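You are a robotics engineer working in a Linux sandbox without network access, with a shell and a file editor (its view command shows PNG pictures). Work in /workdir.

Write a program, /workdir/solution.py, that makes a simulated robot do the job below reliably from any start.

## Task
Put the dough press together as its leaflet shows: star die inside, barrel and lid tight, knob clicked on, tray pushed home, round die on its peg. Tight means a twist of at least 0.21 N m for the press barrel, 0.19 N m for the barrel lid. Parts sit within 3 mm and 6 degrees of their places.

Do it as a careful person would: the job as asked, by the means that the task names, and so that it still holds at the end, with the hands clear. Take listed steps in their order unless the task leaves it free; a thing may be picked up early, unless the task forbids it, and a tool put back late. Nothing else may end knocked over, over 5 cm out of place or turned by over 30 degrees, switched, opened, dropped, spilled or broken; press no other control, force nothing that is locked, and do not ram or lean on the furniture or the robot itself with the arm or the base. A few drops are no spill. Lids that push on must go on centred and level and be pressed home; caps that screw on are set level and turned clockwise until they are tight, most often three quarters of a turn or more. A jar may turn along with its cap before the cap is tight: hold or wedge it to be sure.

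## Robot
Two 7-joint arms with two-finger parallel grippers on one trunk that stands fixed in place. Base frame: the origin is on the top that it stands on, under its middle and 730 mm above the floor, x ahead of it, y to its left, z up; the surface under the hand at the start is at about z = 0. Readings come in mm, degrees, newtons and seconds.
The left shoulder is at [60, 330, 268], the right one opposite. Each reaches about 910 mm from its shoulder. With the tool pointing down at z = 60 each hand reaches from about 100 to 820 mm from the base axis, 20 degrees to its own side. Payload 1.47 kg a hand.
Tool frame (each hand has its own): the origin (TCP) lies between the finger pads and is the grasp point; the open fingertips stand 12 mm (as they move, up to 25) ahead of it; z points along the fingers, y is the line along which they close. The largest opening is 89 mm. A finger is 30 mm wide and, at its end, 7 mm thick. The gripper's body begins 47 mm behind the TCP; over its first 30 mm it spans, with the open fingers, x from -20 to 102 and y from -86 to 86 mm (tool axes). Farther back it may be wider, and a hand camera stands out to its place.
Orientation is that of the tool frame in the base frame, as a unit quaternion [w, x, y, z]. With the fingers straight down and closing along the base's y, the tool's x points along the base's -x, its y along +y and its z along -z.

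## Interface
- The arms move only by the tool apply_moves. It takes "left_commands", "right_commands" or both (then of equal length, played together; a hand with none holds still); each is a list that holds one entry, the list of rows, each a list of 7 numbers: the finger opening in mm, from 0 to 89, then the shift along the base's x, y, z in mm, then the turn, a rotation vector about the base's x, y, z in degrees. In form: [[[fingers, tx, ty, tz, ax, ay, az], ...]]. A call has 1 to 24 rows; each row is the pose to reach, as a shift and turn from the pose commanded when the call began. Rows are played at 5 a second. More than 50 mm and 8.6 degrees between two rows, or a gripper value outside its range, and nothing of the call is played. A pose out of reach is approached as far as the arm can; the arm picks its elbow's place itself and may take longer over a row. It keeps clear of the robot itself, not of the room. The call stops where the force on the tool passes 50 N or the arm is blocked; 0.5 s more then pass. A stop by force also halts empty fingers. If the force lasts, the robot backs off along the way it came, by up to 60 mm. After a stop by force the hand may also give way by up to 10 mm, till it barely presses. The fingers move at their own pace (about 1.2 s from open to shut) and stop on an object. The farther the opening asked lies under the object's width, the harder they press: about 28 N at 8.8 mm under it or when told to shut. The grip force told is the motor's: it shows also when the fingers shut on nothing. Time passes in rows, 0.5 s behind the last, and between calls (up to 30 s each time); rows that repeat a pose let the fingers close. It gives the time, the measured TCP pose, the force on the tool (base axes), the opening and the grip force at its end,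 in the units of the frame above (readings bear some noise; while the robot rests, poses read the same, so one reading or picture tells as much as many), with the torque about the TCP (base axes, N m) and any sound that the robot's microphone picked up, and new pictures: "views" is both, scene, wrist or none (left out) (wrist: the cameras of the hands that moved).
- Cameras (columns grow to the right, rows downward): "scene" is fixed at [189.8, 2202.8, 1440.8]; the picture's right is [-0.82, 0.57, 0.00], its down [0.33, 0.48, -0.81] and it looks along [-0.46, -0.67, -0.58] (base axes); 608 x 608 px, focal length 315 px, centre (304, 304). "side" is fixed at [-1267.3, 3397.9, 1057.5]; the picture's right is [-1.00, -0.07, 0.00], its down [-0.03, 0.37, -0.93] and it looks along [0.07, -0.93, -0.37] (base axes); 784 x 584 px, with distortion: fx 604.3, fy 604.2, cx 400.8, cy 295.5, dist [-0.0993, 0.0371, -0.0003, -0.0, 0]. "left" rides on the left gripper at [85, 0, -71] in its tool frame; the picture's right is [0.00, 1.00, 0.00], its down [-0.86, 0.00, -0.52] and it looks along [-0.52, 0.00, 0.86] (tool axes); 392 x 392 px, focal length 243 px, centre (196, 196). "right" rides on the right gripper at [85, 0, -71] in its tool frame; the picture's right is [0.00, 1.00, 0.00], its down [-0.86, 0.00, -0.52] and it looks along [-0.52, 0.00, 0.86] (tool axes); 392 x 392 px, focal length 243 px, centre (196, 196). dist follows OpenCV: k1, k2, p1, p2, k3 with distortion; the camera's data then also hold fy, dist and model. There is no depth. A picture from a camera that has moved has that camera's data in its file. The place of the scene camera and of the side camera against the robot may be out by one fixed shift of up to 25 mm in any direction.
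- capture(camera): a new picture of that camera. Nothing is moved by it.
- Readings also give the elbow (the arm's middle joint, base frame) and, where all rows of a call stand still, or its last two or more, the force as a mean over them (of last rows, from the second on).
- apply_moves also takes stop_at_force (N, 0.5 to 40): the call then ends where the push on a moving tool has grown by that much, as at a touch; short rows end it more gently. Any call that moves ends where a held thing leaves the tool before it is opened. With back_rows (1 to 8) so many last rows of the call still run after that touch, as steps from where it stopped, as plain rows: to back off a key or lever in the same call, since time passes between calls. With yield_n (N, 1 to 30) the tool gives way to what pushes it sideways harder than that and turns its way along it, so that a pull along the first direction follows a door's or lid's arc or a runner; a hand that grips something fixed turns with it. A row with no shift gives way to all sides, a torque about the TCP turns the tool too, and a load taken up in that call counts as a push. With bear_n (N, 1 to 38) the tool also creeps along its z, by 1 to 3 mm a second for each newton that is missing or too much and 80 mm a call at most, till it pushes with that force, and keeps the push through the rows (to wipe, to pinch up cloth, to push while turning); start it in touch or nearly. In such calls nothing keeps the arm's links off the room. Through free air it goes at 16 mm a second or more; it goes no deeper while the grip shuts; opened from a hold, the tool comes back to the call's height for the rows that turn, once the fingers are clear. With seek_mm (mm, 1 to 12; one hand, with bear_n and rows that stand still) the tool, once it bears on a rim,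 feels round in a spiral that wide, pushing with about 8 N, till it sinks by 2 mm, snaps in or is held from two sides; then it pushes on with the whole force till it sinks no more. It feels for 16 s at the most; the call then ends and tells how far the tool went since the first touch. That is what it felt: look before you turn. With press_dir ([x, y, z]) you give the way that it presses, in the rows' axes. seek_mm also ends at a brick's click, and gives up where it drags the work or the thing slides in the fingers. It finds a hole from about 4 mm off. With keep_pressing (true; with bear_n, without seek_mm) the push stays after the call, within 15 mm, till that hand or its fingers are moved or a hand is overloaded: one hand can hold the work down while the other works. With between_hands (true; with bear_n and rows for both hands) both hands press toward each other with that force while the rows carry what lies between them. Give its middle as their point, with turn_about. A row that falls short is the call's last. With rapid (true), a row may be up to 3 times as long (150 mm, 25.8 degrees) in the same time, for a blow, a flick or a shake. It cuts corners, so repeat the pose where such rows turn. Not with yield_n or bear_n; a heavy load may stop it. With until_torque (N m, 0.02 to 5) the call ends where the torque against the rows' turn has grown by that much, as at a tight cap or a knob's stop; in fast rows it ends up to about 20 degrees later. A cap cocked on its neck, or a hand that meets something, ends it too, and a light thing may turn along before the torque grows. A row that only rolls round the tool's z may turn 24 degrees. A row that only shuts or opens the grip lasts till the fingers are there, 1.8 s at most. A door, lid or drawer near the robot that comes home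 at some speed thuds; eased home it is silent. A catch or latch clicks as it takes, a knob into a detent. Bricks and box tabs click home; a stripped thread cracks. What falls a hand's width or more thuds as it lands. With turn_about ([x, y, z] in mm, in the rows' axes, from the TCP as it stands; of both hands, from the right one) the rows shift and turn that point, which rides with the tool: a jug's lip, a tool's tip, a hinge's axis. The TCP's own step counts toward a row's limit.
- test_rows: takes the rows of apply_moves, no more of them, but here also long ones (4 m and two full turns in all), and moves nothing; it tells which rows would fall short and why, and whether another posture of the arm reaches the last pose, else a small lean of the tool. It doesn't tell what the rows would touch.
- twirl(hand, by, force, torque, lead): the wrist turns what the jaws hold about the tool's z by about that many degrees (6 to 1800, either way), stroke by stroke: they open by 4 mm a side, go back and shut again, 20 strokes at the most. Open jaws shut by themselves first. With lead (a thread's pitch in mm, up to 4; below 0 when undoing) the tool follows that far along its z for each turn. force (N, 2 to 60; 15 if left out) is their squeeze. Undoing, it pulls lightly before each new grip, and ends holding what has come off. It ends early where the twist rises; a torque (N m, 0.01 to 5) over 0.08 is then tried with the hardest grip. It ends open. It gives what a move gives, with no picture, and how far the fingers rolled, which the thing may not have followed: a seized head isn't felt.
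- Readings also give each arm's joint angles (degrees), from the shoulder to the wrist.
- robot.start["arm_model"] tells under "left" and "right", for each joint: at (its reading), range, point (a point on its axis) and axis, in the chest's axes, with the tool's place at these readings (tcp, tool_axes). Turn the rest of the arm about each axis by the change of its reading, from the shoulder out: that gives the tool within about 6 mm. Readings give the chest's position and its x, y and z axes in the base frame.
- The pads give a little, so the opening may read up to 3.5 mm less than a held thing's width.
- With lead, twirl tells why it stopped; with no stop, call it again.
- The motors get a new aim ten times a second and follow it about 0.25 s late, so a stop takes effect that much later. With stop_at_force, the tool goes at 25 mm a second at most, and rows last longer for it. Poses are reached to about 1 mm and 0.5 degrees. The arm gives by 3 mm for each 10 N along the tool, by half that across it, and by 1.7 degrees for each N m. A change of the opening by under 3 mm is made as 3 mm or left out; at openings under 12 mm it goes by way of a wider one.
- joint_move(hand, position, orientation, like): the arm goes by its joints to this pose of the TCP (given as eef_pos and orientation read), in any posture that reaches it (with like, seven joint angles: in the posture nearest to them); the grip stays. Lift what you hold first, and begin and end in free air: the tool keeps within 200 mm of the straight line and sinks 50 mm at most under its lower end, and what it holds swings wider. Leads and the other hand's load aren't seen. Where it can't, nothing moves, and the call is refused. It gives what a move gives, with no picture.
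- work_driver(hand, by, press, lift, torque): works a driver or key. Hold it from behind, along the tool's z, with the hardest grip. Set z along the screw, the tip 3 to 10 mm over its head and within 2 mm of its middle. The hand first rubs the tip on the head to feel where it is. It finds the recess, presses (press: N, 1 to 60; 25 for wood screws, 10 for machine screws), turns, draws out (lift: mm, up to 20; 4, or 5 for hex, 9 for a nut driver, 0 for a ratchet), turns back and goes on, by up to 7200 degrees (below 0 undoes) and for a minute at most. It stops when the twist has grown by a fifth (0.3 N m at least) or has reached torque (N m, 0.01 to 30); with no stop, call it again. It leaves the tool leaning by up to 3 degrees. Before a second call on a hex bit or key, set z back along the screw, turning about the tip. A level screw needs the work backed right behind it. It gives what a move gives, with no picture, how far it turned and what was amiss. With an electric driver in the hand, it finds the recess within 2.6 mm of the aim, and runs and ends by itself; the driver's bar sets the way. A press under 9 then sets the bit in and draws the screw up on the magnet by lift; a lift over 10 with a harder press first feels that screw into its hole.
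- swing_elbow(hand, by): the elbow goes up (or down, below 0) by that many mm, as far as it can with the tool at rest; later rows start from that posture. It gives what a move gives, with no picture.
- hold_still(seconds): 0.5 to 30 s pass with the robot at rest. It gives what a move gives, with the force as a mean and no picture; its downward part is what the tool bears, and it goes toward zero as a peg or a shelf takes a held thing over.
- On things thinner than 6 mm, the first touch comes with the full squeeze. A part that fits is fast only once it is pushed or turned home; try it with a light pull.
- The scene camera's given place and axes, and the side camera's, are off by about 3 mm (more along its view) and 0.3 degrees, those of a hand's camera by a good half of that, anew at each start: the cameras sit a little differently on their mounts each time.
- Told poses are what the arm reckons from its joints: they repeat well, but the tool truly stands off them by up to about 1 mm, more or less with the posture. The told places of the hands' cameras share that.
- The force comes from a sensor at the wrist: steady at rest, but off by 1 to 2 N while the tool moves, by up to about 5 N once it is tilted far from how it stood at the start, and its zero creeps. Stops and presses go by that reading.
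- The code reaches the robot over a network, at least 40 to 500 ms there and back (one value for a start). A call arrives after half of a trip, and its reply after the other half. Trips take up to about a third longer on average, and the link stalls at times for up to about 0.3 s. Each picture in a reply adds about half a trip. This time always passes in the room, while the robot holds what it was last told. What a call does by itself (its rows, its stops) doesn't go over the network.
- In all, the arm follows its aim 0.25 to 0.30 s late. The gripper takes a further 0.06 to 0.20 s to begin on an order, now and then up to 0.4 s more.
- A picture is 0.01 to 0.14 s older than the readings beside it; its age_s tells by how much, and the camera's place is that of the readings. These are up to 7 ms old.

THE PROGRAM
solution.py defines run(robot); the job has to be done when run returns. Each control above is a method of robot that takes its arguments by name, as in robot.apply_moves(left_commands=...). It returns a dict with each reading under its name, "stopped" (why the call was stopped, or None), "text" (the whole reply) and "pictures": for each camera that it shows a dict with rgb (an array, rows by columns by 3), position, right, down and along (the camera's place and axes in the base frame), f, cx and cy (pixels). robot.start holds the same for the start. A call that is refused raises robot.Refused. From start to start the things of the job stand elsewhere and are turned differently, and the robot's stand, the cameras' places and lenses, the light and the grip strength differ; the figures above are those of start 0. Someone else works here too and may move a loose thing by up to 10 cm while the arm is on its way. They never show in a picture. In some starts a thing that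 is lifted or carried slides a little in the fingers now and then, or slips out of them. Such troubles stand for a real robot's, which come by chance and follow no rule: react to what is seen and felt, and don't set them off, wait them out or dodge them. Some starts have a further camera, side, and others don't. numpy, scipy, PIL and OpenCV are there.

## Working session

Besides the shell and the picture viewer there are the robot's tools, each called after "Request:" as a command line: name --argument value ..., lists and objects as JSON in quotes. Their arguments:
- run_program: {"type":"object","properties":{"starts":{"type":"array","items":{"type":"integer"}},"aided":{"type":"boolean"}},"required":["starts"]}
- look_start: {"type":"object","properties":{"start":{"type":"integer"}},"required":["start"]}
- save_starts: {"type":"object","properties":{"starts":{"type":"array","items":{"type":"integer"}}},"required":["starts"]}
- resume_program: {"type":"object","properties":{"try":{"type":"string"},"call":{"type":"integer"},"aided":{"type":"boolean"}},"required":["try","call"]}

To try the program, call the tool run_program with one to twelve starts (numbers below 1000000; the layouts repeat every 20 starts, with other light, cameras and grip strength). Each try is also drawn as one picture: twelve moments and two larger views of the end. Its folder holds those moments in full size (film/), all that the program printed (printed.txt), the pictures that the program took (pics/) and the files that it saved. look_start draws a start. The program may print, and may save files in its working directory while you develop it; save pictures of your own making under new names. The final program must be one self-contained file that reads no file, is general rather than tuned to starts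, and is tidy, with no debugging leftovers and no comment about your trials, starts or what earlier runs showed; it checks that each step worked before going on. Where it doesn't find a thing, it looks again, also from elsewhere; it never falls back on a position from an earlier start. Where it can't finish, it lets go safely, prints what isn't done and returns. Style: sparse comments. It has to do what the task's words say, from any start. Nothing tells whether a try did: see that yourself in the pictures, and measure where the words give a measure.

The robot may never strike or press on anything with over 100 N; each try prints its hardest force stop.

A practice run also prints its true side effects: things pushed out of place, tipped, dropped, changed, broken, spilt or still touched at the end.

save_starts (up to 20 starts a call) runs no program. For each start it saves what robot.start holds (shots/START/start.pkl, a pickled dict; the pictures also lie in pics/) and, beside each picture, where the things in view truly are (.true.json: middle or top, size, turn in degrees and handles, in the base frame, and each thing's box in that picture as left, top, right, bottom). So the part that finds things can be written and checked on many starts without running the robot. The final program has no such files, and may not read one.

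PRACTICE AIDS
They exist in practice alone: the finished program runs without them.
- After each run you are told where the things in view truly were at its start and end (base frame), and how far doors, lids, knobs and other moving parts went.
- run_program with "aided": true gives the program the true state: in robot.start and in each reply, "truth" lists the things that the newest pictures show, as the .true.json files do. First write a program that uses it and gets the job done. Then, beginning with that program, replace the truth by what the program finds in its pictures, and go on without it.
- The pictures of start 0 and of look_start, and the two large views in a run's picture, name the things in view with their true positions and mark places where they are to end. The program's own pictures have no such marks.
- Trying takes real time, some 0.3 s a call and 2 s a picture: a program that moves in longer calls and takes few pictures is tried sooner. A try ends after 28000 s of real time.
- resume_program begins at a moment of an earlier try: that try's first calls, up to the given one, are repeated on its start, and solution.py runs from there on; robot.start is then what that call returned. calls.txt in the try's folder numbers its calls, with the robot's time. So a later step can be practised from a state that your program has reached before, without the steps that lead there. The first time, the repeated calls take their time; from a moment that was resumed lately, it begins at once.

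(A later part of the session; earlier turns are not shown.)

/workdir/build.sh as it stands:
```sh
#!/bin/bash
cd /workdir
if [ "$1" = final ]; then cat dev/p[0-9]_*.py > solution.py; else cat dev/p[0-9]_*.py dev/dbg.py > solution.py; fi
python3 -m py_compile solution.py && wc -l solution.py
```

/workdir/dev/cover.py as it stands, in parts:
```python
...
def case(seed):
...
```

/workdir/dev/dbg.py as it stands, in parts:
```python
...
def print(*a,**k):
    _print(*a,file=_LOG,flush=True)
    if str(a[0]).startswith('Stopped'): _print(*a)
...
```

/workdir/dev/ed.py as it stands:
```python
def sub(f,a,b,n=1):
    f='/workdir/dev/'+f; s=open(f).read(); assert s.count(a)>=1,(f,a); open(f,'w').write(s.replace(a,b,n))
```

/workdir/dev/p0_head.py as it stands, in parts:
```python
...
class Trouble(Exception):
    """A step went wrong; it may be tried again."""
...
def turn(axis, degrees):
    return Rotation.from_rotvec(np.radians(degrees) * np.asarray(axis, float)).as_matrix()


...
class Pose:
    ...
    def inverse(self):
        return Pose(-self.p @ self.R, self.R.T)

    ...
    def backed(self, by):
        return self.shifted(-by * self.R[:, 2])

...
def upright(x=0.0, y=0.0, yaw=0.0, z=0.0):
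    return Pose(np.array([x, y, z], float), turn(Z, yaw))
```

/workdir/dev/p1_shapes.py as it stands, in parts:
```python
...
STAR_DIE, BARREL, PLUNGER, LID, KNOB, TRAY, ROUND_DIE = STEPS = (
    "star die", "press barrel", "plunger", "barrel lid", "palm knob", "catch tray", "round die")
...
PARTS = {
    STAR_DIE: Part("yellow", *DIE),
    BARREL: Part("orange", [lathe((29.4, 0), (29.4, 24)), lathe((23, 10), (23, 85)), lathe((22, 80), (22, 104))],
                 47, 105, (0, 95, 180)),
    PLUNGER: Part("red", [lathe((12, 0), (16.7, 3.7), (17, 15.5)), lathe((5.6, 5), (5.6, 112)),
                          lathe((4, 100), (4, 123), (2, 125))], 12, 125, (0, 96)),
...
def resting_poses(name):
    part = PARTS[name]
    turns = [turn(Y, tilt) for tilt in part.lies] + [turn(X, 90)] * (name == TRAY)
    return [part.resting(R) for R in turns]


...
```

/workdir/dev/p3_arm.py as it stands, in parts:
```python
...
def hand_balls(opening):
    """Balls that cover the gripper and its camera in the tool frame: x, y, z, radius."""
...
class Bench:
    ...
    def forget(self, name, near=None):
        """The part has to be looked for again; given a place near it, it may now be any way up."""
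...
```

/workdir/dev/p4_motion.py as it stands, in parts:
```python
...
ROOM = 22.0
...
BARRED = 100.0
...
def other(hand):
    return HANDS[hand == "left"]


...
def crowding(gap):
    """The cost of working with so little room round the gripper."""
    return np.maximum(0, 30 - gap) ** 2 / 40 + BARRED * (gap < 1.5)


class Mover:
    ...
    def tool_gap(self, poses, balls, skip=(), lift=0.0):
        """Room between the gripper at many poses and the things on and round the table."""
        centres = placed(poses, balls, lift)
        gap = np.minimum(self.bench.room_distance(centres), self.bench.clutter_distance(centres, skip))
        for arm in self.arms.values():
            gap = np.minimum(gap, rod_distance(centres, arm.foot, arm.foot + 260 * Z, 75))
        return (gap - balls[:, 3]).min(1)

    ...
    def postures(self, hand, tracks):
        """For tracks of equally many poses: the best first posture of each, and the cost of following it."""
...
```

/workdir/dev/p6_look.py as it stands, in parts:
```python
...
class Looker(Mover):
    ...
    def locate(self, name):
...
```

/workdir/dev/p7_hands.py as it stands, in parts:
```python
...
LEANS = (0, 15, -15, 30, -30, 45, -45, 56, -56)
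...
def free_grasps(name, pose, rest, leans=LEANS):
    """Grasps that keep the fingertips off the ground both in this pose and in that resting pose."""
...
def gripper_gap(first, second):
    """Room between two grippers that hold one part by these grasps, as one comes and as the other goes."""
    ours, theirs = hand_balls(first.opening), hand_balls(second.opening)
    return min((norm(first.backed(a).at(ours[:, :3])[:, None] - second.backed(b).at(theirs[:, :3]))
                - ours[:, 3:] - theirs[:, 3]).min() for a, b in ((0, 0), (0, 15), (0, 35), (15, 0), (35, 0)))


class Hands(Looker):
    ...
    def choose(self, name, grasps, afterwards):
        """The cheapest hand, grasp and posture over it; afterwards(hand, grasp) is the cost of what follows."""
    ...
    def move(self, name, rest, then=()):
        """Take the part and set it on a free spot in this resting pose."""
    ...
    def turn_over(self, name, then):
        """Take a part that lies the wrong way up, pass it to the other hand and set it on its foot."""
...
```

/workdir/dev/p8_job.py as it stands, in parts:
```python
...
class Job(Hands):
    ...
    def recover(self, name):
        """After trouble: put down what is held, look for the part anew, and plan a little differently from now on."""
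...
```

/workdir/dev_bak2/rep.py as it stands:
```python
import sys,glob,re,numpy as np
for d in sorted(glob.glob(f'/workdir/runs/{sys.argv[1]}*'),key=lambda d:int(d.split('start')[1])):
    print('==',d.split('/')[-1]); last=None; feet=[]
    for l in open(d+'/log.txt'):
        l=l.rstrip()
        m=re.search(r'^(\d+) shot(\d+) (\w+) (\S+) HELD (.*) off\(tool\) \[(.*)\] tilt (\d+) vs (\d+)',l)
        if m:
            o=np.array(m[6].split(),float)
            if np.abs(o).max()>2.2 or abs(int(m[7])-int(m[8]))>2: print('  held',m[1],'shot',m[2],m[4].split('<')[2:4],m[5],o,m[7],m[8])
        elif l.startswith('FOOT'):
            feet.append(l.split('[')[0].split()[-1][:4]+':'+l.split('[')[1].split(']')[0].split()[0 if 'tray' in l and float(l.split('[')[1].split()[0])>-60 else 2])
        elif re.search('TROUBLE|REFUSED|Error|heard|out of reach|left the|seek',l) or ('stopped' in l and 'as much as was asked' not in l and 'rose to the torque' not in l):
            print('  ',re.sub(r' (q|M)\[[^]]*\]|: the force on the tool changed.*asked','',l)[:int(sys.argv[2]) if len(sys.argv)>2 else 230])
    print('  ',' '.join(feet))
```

```bash
cd /workdir/dev; cat cover.py; cat feas.py | head -80; export OMP_NUM_THREADS=1; timeout 500 python3 cover.py l 1008 1070 1103 2>&1 | tail -20
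```

```text
exec(open('/workdir/dev/feas.py').read().split("if __name__")[0])
import copy
def case(seed):
    r=np.random.default_rng(seed); i=int(r.integers(20)); j=copy.deepcopy(BASE[i]) if i in BASE else None
    if j is None: BASE[i]=setup(i); BASE[i].robot=None; j=copy.deepcopy(BASE[i])
    k=int(r.integers(7)); n=STEPS[k]; b=j.bench
    for m in STEPS[:k]: b.parts[m]=b.stand*SEATS[m].pose(); b.fitted.add(m)
    rests=resting_poses(n)
    while True:
        rest=rests[int(r.integers(len(rests)))]
        if r.random()<0.65: p=b.stand.p[:2]+r.normal(0,120,2)
        else: p=b.stand.p[:2]+[r.uniform(-430,370),r.uniform(-575,450)]
        for z in (0,12,72):
            pose=upright(*p,r.uniform(0,360),z)*rest; pts=pose.at(PARTS[n].points); mid=pose.at(PARTS[n].middle)
            if z and solid_distance((mid*[1,1,0]+(z-1)*Z)[None],b.stand,STAND[:3])[0]>0: continue
            feet=min(rod_distance(pts,a.foot,a.foot+200*Z,63).min() for a in j.arms.values())
            if p[0]>-50 and b.room_distance(pts).min()>(-5 if abs(p[1]-b.leaflet.p[1])<220 and p[0]>b.stand.p[0] else 0) and b.clutter_distance(pts,[n]).min()>-0.6 and feet>0 and not (p[0]>b.leaflet.p[0] and abs(p[1]-b.leaflet.p[1])<220):
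                if seed>=1000:
                    if z: continue
                    way=turn(Z,r.uniform(0,360))@X; hit=False
                    for s in range(200):
                        q=pts+(s+1)*2*way
                        feet=min(rod_distance(q,a.foot,a.foot+200*Z,63).min() for a in j.arms.values())
                        if q[:,0].mean()<-50 or q[:,1].mean()>b.stand.p[1]+430: break
                        hit=min(b.room_distance(q).min()+5*(b.leaflet_distance(q).min()<5),b.clutter_distance(q,[n]).min(),feet)<0
                        if hit: break
                    if not hit: continue
                    pose=pose.shifted(2*s*way)
                b.parts[n]=pose; return i,j,n,pose
BASE={}
if __name__=='__main__':
  for seed in (range(int(sys.argv[1]),int(sys.argv[2])) if sys.argv[1]!='l' else map(int,sys.argv[2:])):
    i,j,n,pose=case(seed); log=[]; t=time.time()
    ok=dry(j,n,log); m=pose.at(PARTS[n].middle)
    print(seed,'OK' if ok else 'BAD',i,n.replace(' ','_'),'tilt',round(pose.tilt),'abs',m.round().astype(int).tolist(),'rel',(m-j.bench.stand.p).round().astype(int).tolist()[:2],' '.join(log),f'{time.time()-t:.0f}s',flush=True)
exec(open('/workdir/dev/common.py').read())
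import time
SH={0:(0,-100),3:(0,-200),6:(0,50),9:(-50,0),10:(-50,-50),11:(0,-100),12:(-100,0),13:(-50,50),14:(0,-100),15:(-50,50),16:(-50,-50)}
def EXTRA(i):
    for f in glob.glob(f'/workdir/runs/*_start{i}/shots.pkl')[::-1]:
        T={}
        for s in pickle.load(open(f,'rb'))[:14]:
            for o in s.get('truth') or []: T.setdefault(o['name'],o)
        if all(n in T for n in PARTS): return T
    return {n:dict(centre=(500,350,0),yaw=0,tilt=0) for n in PARTS}
def setup(i):
    class R: start=pickle.load(open(f'/workdir/shots/{i}/start.pkl','rb'))
    j=Job(R); T={}
    for f in glob.glob(f'/workdir/shots/{i}/pics/*.true.json'): T.update({o['name']:o for o in json.load(open(f))['things']})
    j.bench.stand=upright(*(np.array([370,30])+SH.get(i,(0,0))))
    c=T['dough press leaflet']['centre']; j.bench.leaflet=upright(c[0]-96.5,c[1])
    for n in PARTS:
        if n not in T: T[n]=EXTRA(i)[n]
        o=T[n]; x,y,_=o['centre']
        j.bench.parts[n]=upright(x,y,o['yaw'])*resting_poses(n)[1] if o['tilt']>45 else upright(x,y,o['yaw']+90)
    return j
class Done(Exception): pass
def dry(j,n,log):
    """plan fetch without moving"""
    G=seating_grasps(n)
    uses=lambda:[(h,g) for h in HANDS for g in G[::len(G)//8] if j.seating_plan(h,Load(n,g.inverse(),g.width,upright()))[2]<BARRED]
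    def pick(name,grasps,aft):
        h,g,q=j.choose(name,grasps,aft); pose=j.bench.parts[name]
        c=j.descents(h,[pose*g],g.opening,[name])[1][0]; lean=np.degrees(np.arccos(min(1,-(pose*g).R[2,2])))
        log.append(f"{h[0]}{lean:.0f}:{c:.0f}+{aft(h,g):.0f}")
        j.load[h]=Load(name,g.inverse(),g.width,settled(name,j.bench.parts.pop(name))); return h
    def set_down(h,then=()):
        L=j.load[h]; p,q,c=j.set_down_plan(h,L,then); log.append(f'down{c:.0f}'); j.bench.parts[L.name]=upright(*p.at(PARTS[L.name].middle)[:2])*settled(L.name,p); j.load[h]=None
    def meeting(*a):
        r=Job.meeting(j,*a); log.append(f'meet{r[0].p.round()}'); h=other(a[0]); j.load={a[0]:None,h:Load(n,r[1].inverse(),r[1].width,upright())}; set_down(h,uses()); raise Done
    def forget(name,near):
        d=(near-j.bench.parts[name].at(PARTS[name].middle))*[1,1,0]; p=j.bench.parts[name].shifted(d)
        if solid_distance((near*[1,1,0]+5*Z)[None],j.bench.stand,STAND[:1])[0]>0: p=p.shifted(-PARTS[name].lowest(p)*Z)
        j.bench.parts[name]=p; log.append(f'SHOVE{d[:2].round().astype(int).tolist()}'); raise Done
    j.bench.forget=forget; j.travel=j.grip=lambda *a:None
    j.pick,j.set_down,j.meeting=pick,set_down,meeting
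    for _ in range(6):
        try:
            if j.bench.parts[n].tilt>3: raise Awkward()
            h=j.pick(n,G,lambda h,g:j.seating_plan(h,Load(n,g.inverse(),g.width,upright()))[2])
            if n==TRAY: log.append(f'to{(j.seating_plan(h,j.load[h])[0].p-j.bench.stand.p)[0]:.0f}')
            j.load[h]=None; return True
        except Awkward:
            try: j.straighten(n,uses())
            except Done: pass
            except Trouble as e: log.append('FAIL '+str(e)); j.load={h:None for h in HANDS}; return False
if __name__=='__main__':
  for i in map(int,sys.argv[1:]):
    j=setup(i); out=[]; t=time.time()
    for n in PARTS:
        if n not in j.bench.parts: continue
        log=[]; dry(j,n,log)
        out.append(n.split()[-1][:4]+' '+' '.join(log)); j.bench.parts[n]=j.bench.stand*SEATS[n].pose(); j.bench.fitted.add(n)
    print(i,' | '.join(out),f'{time.time()-t:.0f}s',flush=True)
1008 BAD 7 press_barrel tilt 180 abs [46, -62, 52] rel [-324, -92] l0:25+0 FAIL there was no place for the hands to meet 3s
1070 BAD 2 press_barrel tilt 180 abs [383, 154, 52] rel [13, 124] l0:0+0 FAIL there was no place for the hands to meet 4s
1103 BAD 8 press_barrel tilt 180 abs [275, 1, 52] rel [-95, -29] l0:0+0 FAIL there was no place for the hands to meet 4s
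```

```bash
cd /workdir/dev; export OMP_NUM_THREADS=1; cat > t_meet.py <<'E'
exec(open('/workdir/dev/cover.py').read().split("if __name__=='__main__':\n  for seed")[0])
i,j,n,pose=case(1070)
seconds=free_grasps(n,upright(),upright(),(0,))
G=free_grasps(n,pose,pose,LEANS[:5])
print(len(seconds),len(G))
def partners(grasp):
    merits = [min(gripper_gap(grasp, second), 12) - second.cost / 3 for second in seconds]
    return [(seconds[k],merits[k]) for k in np.argsort(merits)[:-3:-1] if merits[k] > 1]
h,g,q=j.choose(n,G,lambda _, grasp: BARRED * (not partners(grasp)))
print(h,g)
for s,m in partners(g): print(s,m)
giver=h; taker=other(h); first=g
spots = [np.array([x, y, z]) for x in (250, 330) for y in (-120, 0, 120) for z in (250, 340)]
turns = [turn(Z, 90 * j.arms[taker].inward + swing) @ turn(Y, pitch) @ turn(Z, roll)
         for swing in (-25, 25) for pitch in (90, 130) for roll in range(0, 360, 45)]
for second,_ in partners(g):
    places = [Pose(spot, R) * second.inverse() for spot in spots for R in turns]
    C=[]
    for hand, grasp in ((giver, first), (taker, second)):
        tracks = [[(place * grasp).backed(80), place * grasp] for place in places]
        q, strain = j.postures(hand, tracks)
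        c=0
        for poses in zip(*tracks): c+=crowding(j.tool_gap(poses, hand_balls(grasp.opening)) - ROOM)
        print(hand,np.sort(strain)[:40:4].round(), np.sort(c)[:200:20].round()); C+= [strain,c]
    C=np.array(C); k=np.argsort(C.sum(0))[:8]; print(C[:,k].round())
E
python3 t_meet.py
```

```text
180 300
left Grasp(p=array([-0.  ,  0.  ,  5.16]), R=array([[-0.1 , -0.99,  0.  ],
       [ 0.99, -0.1 , -0.  ],
       [ 0.  , -0.  ,  1.  ]]), width=59.0, cost=np.float64(4.000000000000001))
Grasp(p=array([ 0.  ,  0.  , 89.09]), R=array([[ 0.98, -0.21,  0.  ],
       [-0.21, -0.98,  0.  ],
       [ 0.  ,  0.  , -1.  ]]), width=47, cost=np.float64(0.0)) 12.0
Grasp(p=array([ 0.  ,  0.  , 89.09]), R=array([[-0.98,  0.21,  0.  ],
       [ 0.21,  0.98,  0.  ],
       [-0.  , -0.  , -1.  ]]), width=47, cost=np.float64(0.0)) 12.0
left [1. 1. 1. 1. 1. 2. 2. 2. 2. 2.] [ 0.  0.  0.  0.  0.  0.  0.  0.  4. 14.]
right [1. 1. 1. 1. 1. 1. 1. 1. 2. 2.] [0. 0. 0. 0. 0. 0. 0. 0. 0. 0.]
[[  1.   2.   1.   2.   2.   6.   6.   5.]
 [  0.   0.   0.   0.   0.   0.   0.   0.]
 [108. 108. 109. 108. 108. 105. 105. 106.]
 [  0.   0.   0.   0.   0.   0.   0.   0.]]
left [1. 1. 1. 1. 1. 2. 2. 2. 2. 2.] [ 0.  0.  0.  0.  0.  0.  0.  0.  4. 14.]
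right [1. 1. 1. 1. 1. 1. 1. 1. 2. 2.] [0. 0. 0. 0. 0. 0. 0. 0. 0. 0.]
[[  1.   1.   1.   2.   2.   5.   6.   6.]
 [  0.   0.   0.   0.   0.   0.   0.   0.]
 [108. 108. 108. 108. 109. 105. 105. 105.]
 [  0.   0.   0.   0.   0.   0.   0.   0.]]
```

```bash
cd /workdir/dev; export OMP_NUM_THREADS=1; sed -i 's/for swing in (-25, 25) for pitch in (90, 130)/for swing in (-25, 0, 25) for pitch in (90, 110, 130)/; s/for x in (250, 330) for y/for x in (200, 250, 330) for y/' t_meet.py; cat >> t_meet.py <<'E'
for kk in k: print(spots[kk//len(turns)], np.unravel_index(kk%len(turns),(3,3,8)))
E
python3 t_meet.py | tail -14
```

```text
left [1. 1. 1. 1. 1. 1. 1. 1. 2. 2.] [0. 0. 0. 0. 0. 0. 0. 0. 0. 0.]
right [1. 1. 1. 1. 1. 1. 1. 1. 1. 1.] [0. 0. 0. 0. 0. 0. 0. 0. 0. 0.]
[[2. 2. 2. 3. 3. 3. 3. 3.]
 [0. 0. 0. 0. 0. 0. 0. 0.]
 [2. 2. 3. 3. 2. 3. 2. 3.]
 [0. 0. 0. 0. 0. 0. 0. 0.]]
[330 120 340] (np.int64(1), np.int64(1), np.int64(4))
[330 120 340] (np.int64(1), np.int64(1), np.int64(5))
[330 120 340] (np.int64(1), np.int64(1), np.int64(6))
[330 120 340] (np.int64(1), np.int64(1), np.int64(7))
[330   0 340] (np.int64(1), np.int64(1), np.int64(4))
[ 330 -120  340] (np.int64(1), np.int64(0), np.int64(4))
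[330   0 340] (np.int64(1), np.int64(1), np.int64(5))
[ 330 -120  340] (np.int64(1), np.int64(0), np.int64(5))
```

```bash
cd /workdir/dev; export OMP_NUM_THREADS=1; PYTHONPATH=. python3 - <<'E'
from ed import sub
sub('p7_hands.py','for swing in (-25, 25) for pitch','for swing in (-25, 0, 25) for pitch')
E
cd ..; ./build.sh; cd dev; cat common.py | head -20; (timeout 550 python3 feas.py 0 1 2 3 4 5 6 7 8 9 > /tmp/f1.txt 2>&1 &) ; timeout 550 python3 feas.py 10 11 12 13 14 15 16 17 18 19 > /tmp/f2.txt 2>&1; sleep 20; cat /tmp/f1.txt /tmp/f2.txt | cut -c1-250;  python3 cover.py l 1008 1070 1103
```

```text
1939 solution.py
import pickle,json,sys,glob
from PIL import Image
for f in sorted(glob.glob('/workdir/dev/p[0-9]_*.py')): exec(compile(open(f).read(),f,'exec'))
np.set_printoptions(suppress=True,linewidth=200,precision=2)
def q2R(q): return Rotation.from_quat([q[1],q[2],q[3],q[0]]).as_matrix()
def startview(i,h):
    s=pickle.load(open(f'/workdir/shots/{i}/start.pkl','rb'))
    return View(s['pictures'][h],Pose(np.array(s[h+'_eef_pos']),q2R(s[h+'_orientation'])),89)
def shotview(s,g=None):
    if g is None: g=s['st'][s['hand']+'_grip_width'] if 'st' in s else 89
    return View(s,Pose(*s['pose']),g)
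def overlay(v,pieces=(),pts=None,sc=3,crop=None):
    im=cv2.resize(np.clip(v.rgb,0,255).astype(np.uint8),None,fx=sc,fy=sc,interpolation=cv2.INTER_CUBIC)
    for p in pieces:
        h=cv2.convexHull(((v.project(p)+0.5)*sc-0.5).astype(np.float32))
        cv2.polylines(im,[np.round(h*8).astype(np.int32)],True,(255,255,255),1,cv2.LINE_AA,3)
    if pts is not None:
        for q in pts:
            x,y=np.round((q+0.5)*sc-0.5).astype(int)
            if 0<=x<im.shape[1] and 0<=y<im.shape[0]: im[y,x]=(0,255,255)
0 die l0:1+0 | barr r50:6+2 down2 r0:0+1 | plun l0:12+0 | lid l0:1+4 | knob r0:2+1 | tray l10:1+2 to-46 | die r0:6+7 6s
1 die r0:4+0 | barr r46:2+3 down3 r0:0+0 | plun l30:1+1 down1 l0:0+0 | lid r0:0+4 | knob l0:0+0 | tray l0:1+4 to-55 | die r0:2+7 20s
2 die r0:0+0 | barr l50:6+1 down2 l0:0+0 | plun l0:0+0 | lid r0:1+4 | knob l0:5+0 | tray l20:4+6 to-61 | die r0:0+7 7s
3 die r0:1+1 | barr r45:1+1 down2 r0:0+1 | plun l0:0+0 | lid l0:1+4 | knob r45:1+1 down1 r0:0+1 | tray r30:3+1 down1 r10:0+17 to-75 | die r0:3+9 16s
4 die r0:0+0 | barr l0:1+1 down2 l45:1+2 down3 l0:1+0 | plun l0:0+0 | lid l0:2+4 | knob l0:7+0 | tray l30:9+7 to-61 | die r0:5+7 11s
5 die r0:0+0 | barr l15:1+1 down3 l45:3+2 down2 r0:0+0 | plun r0:0+0 | lid l0:0+4 | knob l0:0+0 | tray r10:3+3 to-58 | die l0:3+10 12s
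6 die r0:1+0 | barr r45:2+3 down5 r0:4+0 | plun l0:0+0 | lid l0:2+4 | knob l0:1+0 | tray r30:3+2 to-22 | die l0:1+10 7s
7 die l0:1+0 | barr r45:3+1 down1 r0:0+0 | plun r0:0+0 | lid r0:0+4 | knob l0:1+0 | tray r10:7+3 to-58 | die l0:1+10 6s
8 die r0:1+0 | barr l46:8+1 down3 l0:0+0 | plun l56:1+1 down1 l0:0+0 | lid l0:2+4 | knob r45:1+1 down3 r0:0+0 | tray l10:1+5 to-58 | die l0:3+10 21s
9 die l0:0+0 | barr r45:5+3 down3 r0:1+1 | plun l0:0+0 | lid l0:5+4 | knob r45:1+2 down3 r0:2+1 | tray l30:4+1 down2 l10:0+14 to-75 | die r30:6+1 down2 r0:1+7 17s
10 die r0:1+0 | barr r15:7+2 down7 r46:3+1 down2 r0:1+0 | plun r0:0+0 | lid r0:3+4 | knob r45:1+1 down2 r0:1+0 | tray l10:2+23 to-78 | die l0:1+12 14s
11 die r0:0+0 | barr r30:3+1 down3 r46:2+1 down2 r0:1+0 | plun r0:1+0 | lid r0:0+4 | knob r0:0+0 | tray l20:1+2 to-25 | die r0:1+8 11s
12 die l15:5+1 down2 l0:0+1 | barr r50:3+2 down2 r0:1+0 | plun r0:1+0 | lid l0:2+4 | knob l15:15+1 down2 l0:1+1 | tray l30:9+1 down5 l10:2+22 to-75 | die r30:1+1 down2 r0:1+9 18s
13 die r0:1+0 | barr l45:1+1 down2 l0:0+0 | plun l0:0+0 | lid l30:4+1 down1 l0:1+4 | knob l0:1+0 | tray r0:3+3 to-55 | die r0:8+7 11s
14 die r30:2+1 down2 r0:1+1 | barr r46:3+1 down2 r0:0+1 | plun l0:0+0 | lid l0:2+4 | knob r45:1+1 down1 r0:0+1 | tray l30:6+3 to-22 | die r30:2+1 down1 r0:0+7 18s
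15 die l0:2+0 | barr r46:2+3 down5 r0:3+0 | plun r0:3+0 | lid l0:1+4 | knob l0:1+0 | tray l20:11+12 to-72 | die r0:5+7 6s
16 die r0:1+0 | barr r19:3+1 down5 r46:3+1 down2 r0:0+0 | plun l0:0+0 | lid r0:1+4 | knob r30:4+1 down1 r0:0+0 | tray l30:12+2 down2 l10:0+13 to-75 | die l0:1+12 18s
17 die l0:6+0 | barr r15:2+1 down3 r45:1+3 down3 r0:0+0 | plun l0:0+0 | lid r0:3+4 | knob l0:0+0 | tray r0:7+3 to-55 | die l0:2+10 10s
18 die r0:4+0 | barr r45:1+3 down4 r0:2+0 | plun l0:0+0 | lid l30:4+1 down1 l0:0+4 | knob r0:0+0 | tray r10:1+6 to-58 | die r0:2+7 10s
19 die r0:0+0 | barr l46:11+2 down3 l0:1+0 | plun l0:0+0 | lid l0:0+4 | knob r0:3+0 | tray r0:4+4 to-67 | die r30:4+1 down1 r0:0+7 9s
1008 OK 7 press_barrel tilt 180 abs [46, -62, 52] rel [-324, -92] l0:25+0 meet[330. -31. 250.] down1 r0:0+0 6s
1070 OK 2 press_barrel tilt 180 abs [383, 154, 52] rel [13, 124] l0:0+0 meet[330. -31. 250.] down1 r0:0+0 7s
1103 OK 8 press_barrel tilt 180 abs [275, 1, 52] rel [-95, -29] l0:0+0 meet[330. -31. 250.] down1 r0:0+0 7s
```

```bash
cd /workdir; cat exp.sh r.sh; ls dev; cat dev/x4.py
```

```text
#!/bin/bash
# exp.sh FILE : program + debug + an experiment that redefines _run
cd /workdir; cat dev/p[0-9]_*.py dev/dbg.py dev/$1 > solution.py; python3 -m py_compile solution.py && echo ok
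#!/bin/bash
python3 dev/rep.py $1 ${2:-150} | grep -v "Awkward there was no way to take" | sed -E 's/ cpu[0-9.]+$//; s/TROUBLE Trouble //; s/F\[[^]]*\] //' | uniq -c | sed -E 's/^ +1 +/ /' | awk -v N=${3:-45} '/== /{n=0} {n++; if(n<N || /cpu.*calls/) print}'
common.py
cover.py
data.pkl
dbg.py
drops.pkl
e1.py
e2.py
e3.py
ed.py
exam.py
feas.py
geo.py
kin0.py
lib0.py
mkdata.py
mont.py
old
p0_head.py
p1_shapes.py
p2_vision.py
p3_arm.py
p4_motion.py
p5_find.py
p6_look.py
p7_hands.py
p8_job.py
refit.py
rep.py
repro.py
shots.py
t.py
t1.py
t10.py
t11.py
t12.py
t13.py
t14.py
t15.py
t16.py
t17.py
t18.py
t19.py
t2.py
t20.py
t21.py
t3.py
t4.py
t5.py
t6.py
t7.py
t8.py
t9.py
t_meet.py
x1.py
x2.py
x3.py
x4.py
x5.py
x6.py


_leg=Mover.leg; _dropped=set(); _rng=np.random.default_rng(int(_time.time()*1000)%100000)
def _l(self,hand,q,halvings=3):
    L=self.load[hand]
    if L and L.name not in _dropped and _rng.random()<0.55:
        _dropped.add(L.name)
        _leg(self,hand,self.joints(hand)+(q-self.joints(hand))*_rng.uniform(0.2,1),halvings)
        a=_rng.uniform(0,2*np.pi); ax=np.array([np.cos(a),np.sin(a),0])*_rng.uniform(0,5); v=np.r_[_rng.normal(0,6,2),8]
        self.load[hand]=None; self.bench.forget(L.name,self.pose(hand).p)
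        self.play(hand,[np.r_[v*k,ax*k] for k in (1,2,3)])
        self.opening[hand]=L.width+20
        self.play(hand,[np.r_[v*k,-ax*k] for k in (1,2,3)])
        raise Trouble(f"TEST drop of {L.name}")
    return _leg(self,hand,q,halvings)
Mover.leg=_l
_wrap(Job,'drag',lambda s,a,r:a[0])
```

```bash
cd /workdir; for f in x1 x2 x3 x5 x6; do echo "#### $f"; cat dev/$f.py | head -40; done; cat dev/rep.py
```

```text
#### x1

def _run(robot):
    job=Job(robot); job.bench.stand=upright(370,30)
    def probe(hand,poses):
        a=job.aim[hand]
        rows=[[float(v) for v in (job.opening[hand],*(p.p-a.p),*rotvec(p.R@a.R.T))] for p in poses]
        return robot.test_rows(**{hand+'_commands':[rows]})
    job.grip('left',56)
    first=True
    for lean,yaw in ((20,0),(0,0),(0,180),(0,90),(-15,0),(30,0)):
        R=turn(Z,yaw)@turn(Y,-lean)@DOWN
        _,q,c=job.cheapest('left',[[Pose(np.array([250.,30,260]),R)]]); job.travel('left',q)
        for y in (30,-20,80):
            out=[]
            for z in (37,49,70,110,160):
                r=probe('left',[Pose(np.array([260.,y,z]),R)]+[Pose(np.array([x,y,z*1.]),R) for x in (200,150,100,50)])
                if first: print({k:v for k,v in r.items() if k!='pictures'}); first=False
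                import re
                m=re.findall(r'row (\d+): (.*?); short by ([\d.]+)',r['text'])
                out.append((z,[0,260,200,150,100,50][int(m[0][0])]+float(m[0][2]),m[0][1][-12:]) if m else (z,None))
            print('GUARD',lean,yaw,y,out)
    # hand-over
    job.grip('left',56); job.grip('right',74)
    RL=np.array([Z,X*1.,-Y]).T; RL[:,1]=np.cross(RL[:,2],RL[:,0])
    RR=np.array([-X,Z,Y]).T; RR[:,1]=np.cross(RR[:,2],RR[:,0])
    P=np.array([280.,0,380])
    _,ql,cl=job.cheapest('left',[[Pose(P+[0,15,0],RL)]])
    _,qr,cr=job.cheapest('right',[[Pose(P+[0,-150,0],RR),Pose(P+[0,-15,0],RR)]])
    print(ql,cl,qr,cr)
    job.travel('left',ql); job.follow('right',qr)
    r=probe('right',[Pose(P+[0,y,0],RR) for y in (-100,-70,-50,-30,-15,0)]); print(r['text'])
    job.line('right',Pose(P+[0,-15,0],RR),step=10)
    job.look('right'); job.look('left')
#### x2

def _run(robot):
    job=Job(robot); job.survey(); rng=np.random.default_rng(int(job.bench.stand.p[0]*1000)%9973)
    for n in ['barrel lid','palm knob','catch tray','star die','plunger','round die','press barrel']:
      try:
        for rep in range(2 if n in('barrel lid','palm knob','catch tray') else 1):
            job.search({n})
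            if n not in job.bench.parts: break
            hand=job.pick(n,leaning_grasps(n,job.bench.parts[n],(0,12,-12,22,-22)),lambda h,g:0)
            if not hand: continue
            spot=job.free_spots(hand,n)[0]
            lean=rng.uniform(70,110)
            poses=[Pose(spot+Z*z,turn(Z,y)@turn(Y,lean)@DOWN) for y in YAWS for z in (190,)]
            th,tb=job.tool_gap(poses,job.tool_balls(hand))
            _,q,c=job.cheapest(hand,[[p] for p in poses],100*(th<25))
            job.travel(hand,q); job.grip(hand,89); job.load[hand]=None
            job.call('hold_still',seconds=2.0)
            v=job.look_at(hand,spot,450); o=TRUTH[n]; print('DROPPED',n,lean,spot,o)
            c=np.array(o['centre'],float); job.bench.parts[n]=upright(c[0],c[1])
            for yaw in (0,120,240):
                job.look_at(hand,c,240,yaw+np.array([-40,-20,0,20,40]),(0,15))
            if TRUTH[n]['tilt']!=0: job.fitted.add(n); break
            del job.bench.parts[n]; job.lost_at[n]=hand,c
      except Trouble as e: print('TROUBLE',n,e)
#### x3
def _run(robot):
    j=Job(robot); j.bench.stand=None
    j.park('left',j.joints('right'))
    arm=j.arms['right']
    def mv(q):
        q=np.array(q,float); p,R=(a[0] for a in arm.tool(q)); x,y,z,w=Rotation.from_matrix(R).as_quat()
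        try:
            r=robot.joint_move(hand='right',position=p.tolist(),orientation=[float(v) for v in (w,x,y,z)],like=q.tolist())
            return p.round(),np.round(r['right_joint angles']),r['stopped']
        except robot.Refused as e: return p.round(),str(e)
    mv([0,-25,0,130,0,80,-20]); 
    a=np.array([8,15,-11,134,21,99,-53.]); b=np.array([-7,34,0,128,52,141,-84.])
    _print(mv(a)); _print('direct',mv(b)); _print(mv(a))
    for q in np.linspace(a,b,7)[1:]: _print(mv(q), j.arms['right'].balls(q)[0][LINK>3][:,2].min().round())
    _print(mv(a))
#### x5


def _run(robot):
    j=Job(robot); j.bench.stand=upright(370,-170); j.bench.fitted=set(STEPS)
    def mv(h,q,label=''):
        q=np.array(q,float); t=j.state['clock']; a=j.joints(h)
        p,R=(x[0] for x in j.arms[h].tool(q)); x,y,z,w=Rotation.from_matrix(R).as_quat()
        try: r=j.call('joint_move',hand=h,position=p.tolist(),orientation=[float(v) for v in (w,x,y,z)],like=q.tolist())
        except Refusal as e: _print(label,e); return
        if label: _print(label,'dt%.1f exp%.1f'%(j.state['clock']-t,1.16+0.0175*np.abs(q-a).max()),a.round(),q.round(),j.joints(h).round(),r['stopped'])
    mv('left',[0,-45,0,110,0,115,-120])
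    q0=np.array([57,-13,2,155,-17,82,-32.]); q1=np.array([47.39,17.46,-25,119.46,-29.73,81.44,143.47])
    up=np.array([50,-25,0,130,0,80,0.])
    mv('right',[10,-25,0,120,0,85,80]); mv('right',up); mv('right',q0,'to q0')
    mv('right',q1,'direct')
    mv('right',q0,'back')
    for k in (1,2): mv('right',q0+(q1-q0)*k/2,'half')
    for k in (1,0): mv('right',q0+(q1-q0)*k/2,'half back')
    for k in (1,2,3,4): mv('right',q0+(q1-q0)*k/4,'quarter')
    mv('right',q0,'back')
    mv('right',np.r_[q1[:6],q0[6]],'no roll')
    mv('right',q1,'roll')
#### x6


def _run(robot):
    robot.start['arm_model']=_pk.load(open('/workdir/shots/1/start.pkl','rb'))['arm_model'] if 'arm_model' not in robot.start else robot.start['arm_model']
    j=Job(robot); j.bench.stand=upright(370,30); j.bench.fitted=set(STEPS)
    def mv(h,q,label=''):
        q=np.array(q,float); t=j.state['clock']; a=j.joints(h)
        p,R=(x[0] for x in j.arms[h].tool(q)); x,y,z,w=Rotation.from_matrix(R).as_quat()
        try: r=j.call('joint_move',hand=h,position=p.tolist(),orientation=[float(v) for v in (w,x,y,z)],like=q.tolist())
        except Refusal as e: _print(label,e); return
        if label: _print(label,'dt%.1f exp%.1f'%(j.state['clock']-t,1.16+0.0175*np.abs(q-a).max()),a.round(),q.round(),j.joints(h).round(),r['stopped'],j.joints('left'))
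    q1=np.array([47.39,17.46,-25,119.46,-29.73,81.44,143.47])
    mv('right',q1,'direct')
import sys,glob,re,numpy as np
W=int(sys.argv[2]) if len(sys.argv)>2 else 200
for d in sorted(glob.glob(f'/workdir/runs/{sys.argv[1]}*'),key=lambda d:int(d.split('start')[1])):
    print('==',d.split('/')[-1]); feet=[]; t=0
    for l in open(d+'/log.txt'):
        l=l.rstrip()
        m=re.search(r'^\d+ t([\d.]+) ',l)
        if m: t=m[1]
        m=re.search(r'^(\d+) shot(\d+) (\w+) (\S+) HELD (.*) off\(tool\) \[(.*)\] tilt (\d+) vs (\d+)',l)
        if m:
            o=np.array(m[6].split(),float)
            if np.abs(o).max()>2.5 or abs(int(m[7])-int(m[8]))>3: print('  held',m[1],'shot',m[2],m[4].split('<')[:2],m[5],o,m[7],m[8])
        elif l.startswith('FEEL'): feet.append('('+l.split()[1]+')')
        elif l.startswith('SHORT'): feet.append(l)
        elif l.startswith('PUSH'): feet.append('push'+l.split('from')[1].split('cpu')[0])
        elif l.startswith('TROUBLE Awkward') and 'does not stand' in l: pass
        elif re.search(r'TROUBLE|REFUSED|DRAG|Error|EXAMINE|MEETING|heard(?!: snap)|out of reach|left the|seek|Stopped|line \d+',l) or ('stopped' in l and 'as much as was asked' not in l and 'rose to the torque' not in l):
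            print('  ',re.sub(r' (q|M)\[[^]]*\]|: the force on the tool changed.*asked|; the commanded pose.*','',l)[:W])
        if 'heard: snap' in l: feet.append('snap')
    print('  ',' '.join(feet),'t',t,l)
```

```bash
cd /workdir; cat > dev/x7.py <<'E'


_once=set()
_so=Job.standing_out
def _s(self,hand,name):
    r=_so(self,hand,name)
    if name in (BARREL,LID) and name not in _once:
        _once.add(name); print('TROUBLE TEST fault',name); return 5.0
    return r
Job.standing_out=_s
_lg=Job.let_go
def _g(self,hand,pose):
    import sys
    if sys._getframe(1).f_code.co_name=='start_tray' and TRAY not in _once:
        _once.add(TRAY); raise Trouble('TEST tray caught')
    return _lg(self,hand,pose)
Job.let_go=_g
_sv=Job.survey
def _v(self):
    _sv(self); b=self.bench
    for n in (TRAY,ROUND_DIE,STAR_DIE):
        try:
            for _ in range(3):
                p=self.locate(n); before=p.p.copy()
                if n==TRAY:
                    b.parts[n]=p*Pose(2*PARTS[n].middle,turn(Y,180)); st=self.still_there; self.still_there=lambda *a:True
                    try: self.turn_over(n,())
                    finally: self.still_there=st
                else: self.move(n,resting_poses(n)[1])
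                if n in b.parts: break
            print('TROUBLE TEST set odd',n); b.forget(n,b.parts[n].p)
        except Trouble as e: print('TROUBLE TEST setup failed',n,e); self.recover(n)
Job.survey=_v
E
./exp.sh x7.py
```

```text
ok
```

Request:
run_program --starts '[40,42,47,53]' --aided true

```text
start 40: the program ran to its end; ended at 1276 s after 589 calls; force stops 0; side effects: none; picture: runs/026_start40/film.png
truly, at the start (base frame, mm): star die middle [334.0, 78.0, 6.0], turned -93.0 degrees; plunger middle [592.0, 159.0, 63.0], turned -108.0 degrees; catch tray middle [356.0, 174.0, 13.0], turned 66.0 degrees; round die middle [313.0, -283.0, 6.0], turned 31.0 degrees; press barrel middle [218.0, -258.0, 27.0], turned -98.0 degrees; barrel lid middle [182.0, -82.0, 10.0], turned 133.0 degrees; palm knob middle [368.0, -413.0, 15.0], turned -84.0 degrees; dough press leaflet middle [591.0, -113.0, 133.0], turned -90.0 degrees
truly, at the end (base frame, mm): plunger middle [370.0, -71.0, 159.0], turned -175.0 degrees; catch tray middle [348.0, -71.0, 25.0], turned -90.0 degrees; round die middle [340.0, -175.0, 18.0], turned -8.0 degrees; press barrel middle [370.0, -70.0, 127.0], turned -9.0 degrees; barrel lid middle [370.0, -70.0, 176.0], turned -93.0 degrees; palm knob middle [370.0, -71.0, 224.0], turned -71.0 degrees

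start 42: the program ran to its end; ended at 572 s after 254 calls; force stops 11, the hardest at 50 N; side effects: none; picture: runs/026_start42/film.png
truly, at the start (base frame, mm): star die middle [215.0, 63.0, 6.0], turned -129.0 degrees; plunger middle [467.0, 272.0, 63.0], turned 31.0 degrees; catch tray middle [206.0, 205.0, 13.0], turned -65.0 degrees; round die middle [456.0, -203.0, 6.0], turned -140.0 degrees; press barrel middle [226.0, -77.0, 27.0], turned -98.0 degrees; barrel lid middle [364.0, 199.0, 10.0], turned -157.0 degrees; palm knob middle [289.0, -326.0, 15.0], turned 155.0 degrees; dough press leaflet middle [613.0, -34.0, 133.0], turned -89.0 degrees
truly, at the end (base frame, mm): star die middle [370.0, 31.0, 90.0], turned -145.0 degrees; plunger middle [467.0, 272.0, 63.0], turned 31.0 degrees; catch tray middle [479.0, -359.0, 13.0], turned 60.0 degrees; round die middle [456.0, -203.0, 6.0], turned -140.0 degrees; press barrel middle [370.0, 30.0, 133.0], turned 90.0 degrees; barrel lid middle [364.0, 199.0, 10.0], turned -157.0 degrees; palm knob middle [289.0, -326.0, 15.0], turned 155.0 degrees
Stopped, as the right hand was stopped in row 3 (right hand): the force on the tool passed its limit at 50 N (the readings are from after the stop); the commanded pose is now the measured one. Not fitted: press barrel, plunger, barrel lid, palm knob, catch tray, round die.

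start 47: the program ran to its end; ended at 1119 s after 442 calls; force stops 9, the hardest at 76 N; side effects: none; picture: runs/026_start47/film.png
truly, at the start (base frame, mm): star die middle [470.0, 263.0, 6.0], turned -170.0 degrees; plunger middle [483.0, 127.0, 63.0], turned 11.0 degrees; catch tray middle [227.0, 237.0, 13.0], turned -81.0 degrees; round die middle [287.0, -186.0, 6.0], turned 134.0 degrees; press barrel middle [411.0, -242.0, 27.0], turned 126.0 degrees; barrel lid middle [214.0, 51.0, 10.0], turned 8.0 degrees; palm knob middle [480.0, -125.0, 15.0], turned -79.0 degrees; caddy handle middle [460.0, 530.0, 67.0], turned -90.0 degrees; dough press leaflet middle [624.0, 10.0, 133.0], turned -90.0 degrees; dye pot middle [360.0, 520.0, 29.0], turned -90.0 degrees
truly, at the end (base frame, mm): star die middle [370.0, 30.0, 90.0], turned -150.0 degrees; plunger middle [370.0, 29.0, 159.0], turned 73.0 degrees; catch tray middle [560.0, -360.0, 13.0], turned 60.0 degrees; round die middle [287.0, -186.0, 6.0], turned 134.0 degrees; press barrel middle [370.0, 30.0, 127.0], turned 93.0 degrees; barrel lid middle [370.0, 30.0, 182.0], turned -19.0 degrees; palm knob middle [480.0, -125.0, 15.0], turned -79.0 degrees
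Stopped, as the barrel lid slipped out of the fingers. Not fitted: barrel lid, palm knob, catch tray, round die.

start 53: the program ran to its end; ended at 525 s after 235 calls; force stops 11, the hardest at 55 N; side effects: none; picture: runs/026_start53/film.png
truly, at the start (base frame, mm): star die middle [353.0, 249.0, 6.0], turned 170.0 degrees; plunger middle [428.0, -3.0, 63.0], turned 12.0 degrees; catch tray middle [115.0, 109.0, 13.0], turned 69.0 degrees; round die middle [421.0, 133.0, 6.0], turned -34.0 degrees; press barrel middle [361.0, -287.0, 27.0], turned 80.0 degrees; barrel lid middle [175.0, 231.0, 10.0], turned -35.0 degrees; palm knob middle [374.0, -103.0, 15.0], turned 178.0 degrees; dough press leaflet middle [574.0, 60.0, 133.0], turned -90.0 degrees
truly, at the end (base frame, mm): star die middle [320.0, 80.0, 90.0], turned -162.0 degrees; plunger middle [428.0, -3.0, 63.0], turned 12.0 degrees; catch tray middle [440.0, 392.0, 13.0], turned -180.0 degrees; round die middle [421.0, 133.0, 6.0], turned -34.0 degrees; press barrel middle [320.0, 80.0, 133.0], turned -74.0 degrees; barrel lid middle [175.0, 231.0, 10.0], turned -35.0 degrees; palm knob middle [374.0, -103.0, 15.0], turned 178.0 degrees
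Stopped, as the left hand was stopped in row 3 (left hand): the force on the tool passed its limit at 50 N (the readings are from after the stop); the commanded pose is now the measured one. Not fitted: press barrel, plunger, barrel lid, palm knob, catch tray, round die.
```

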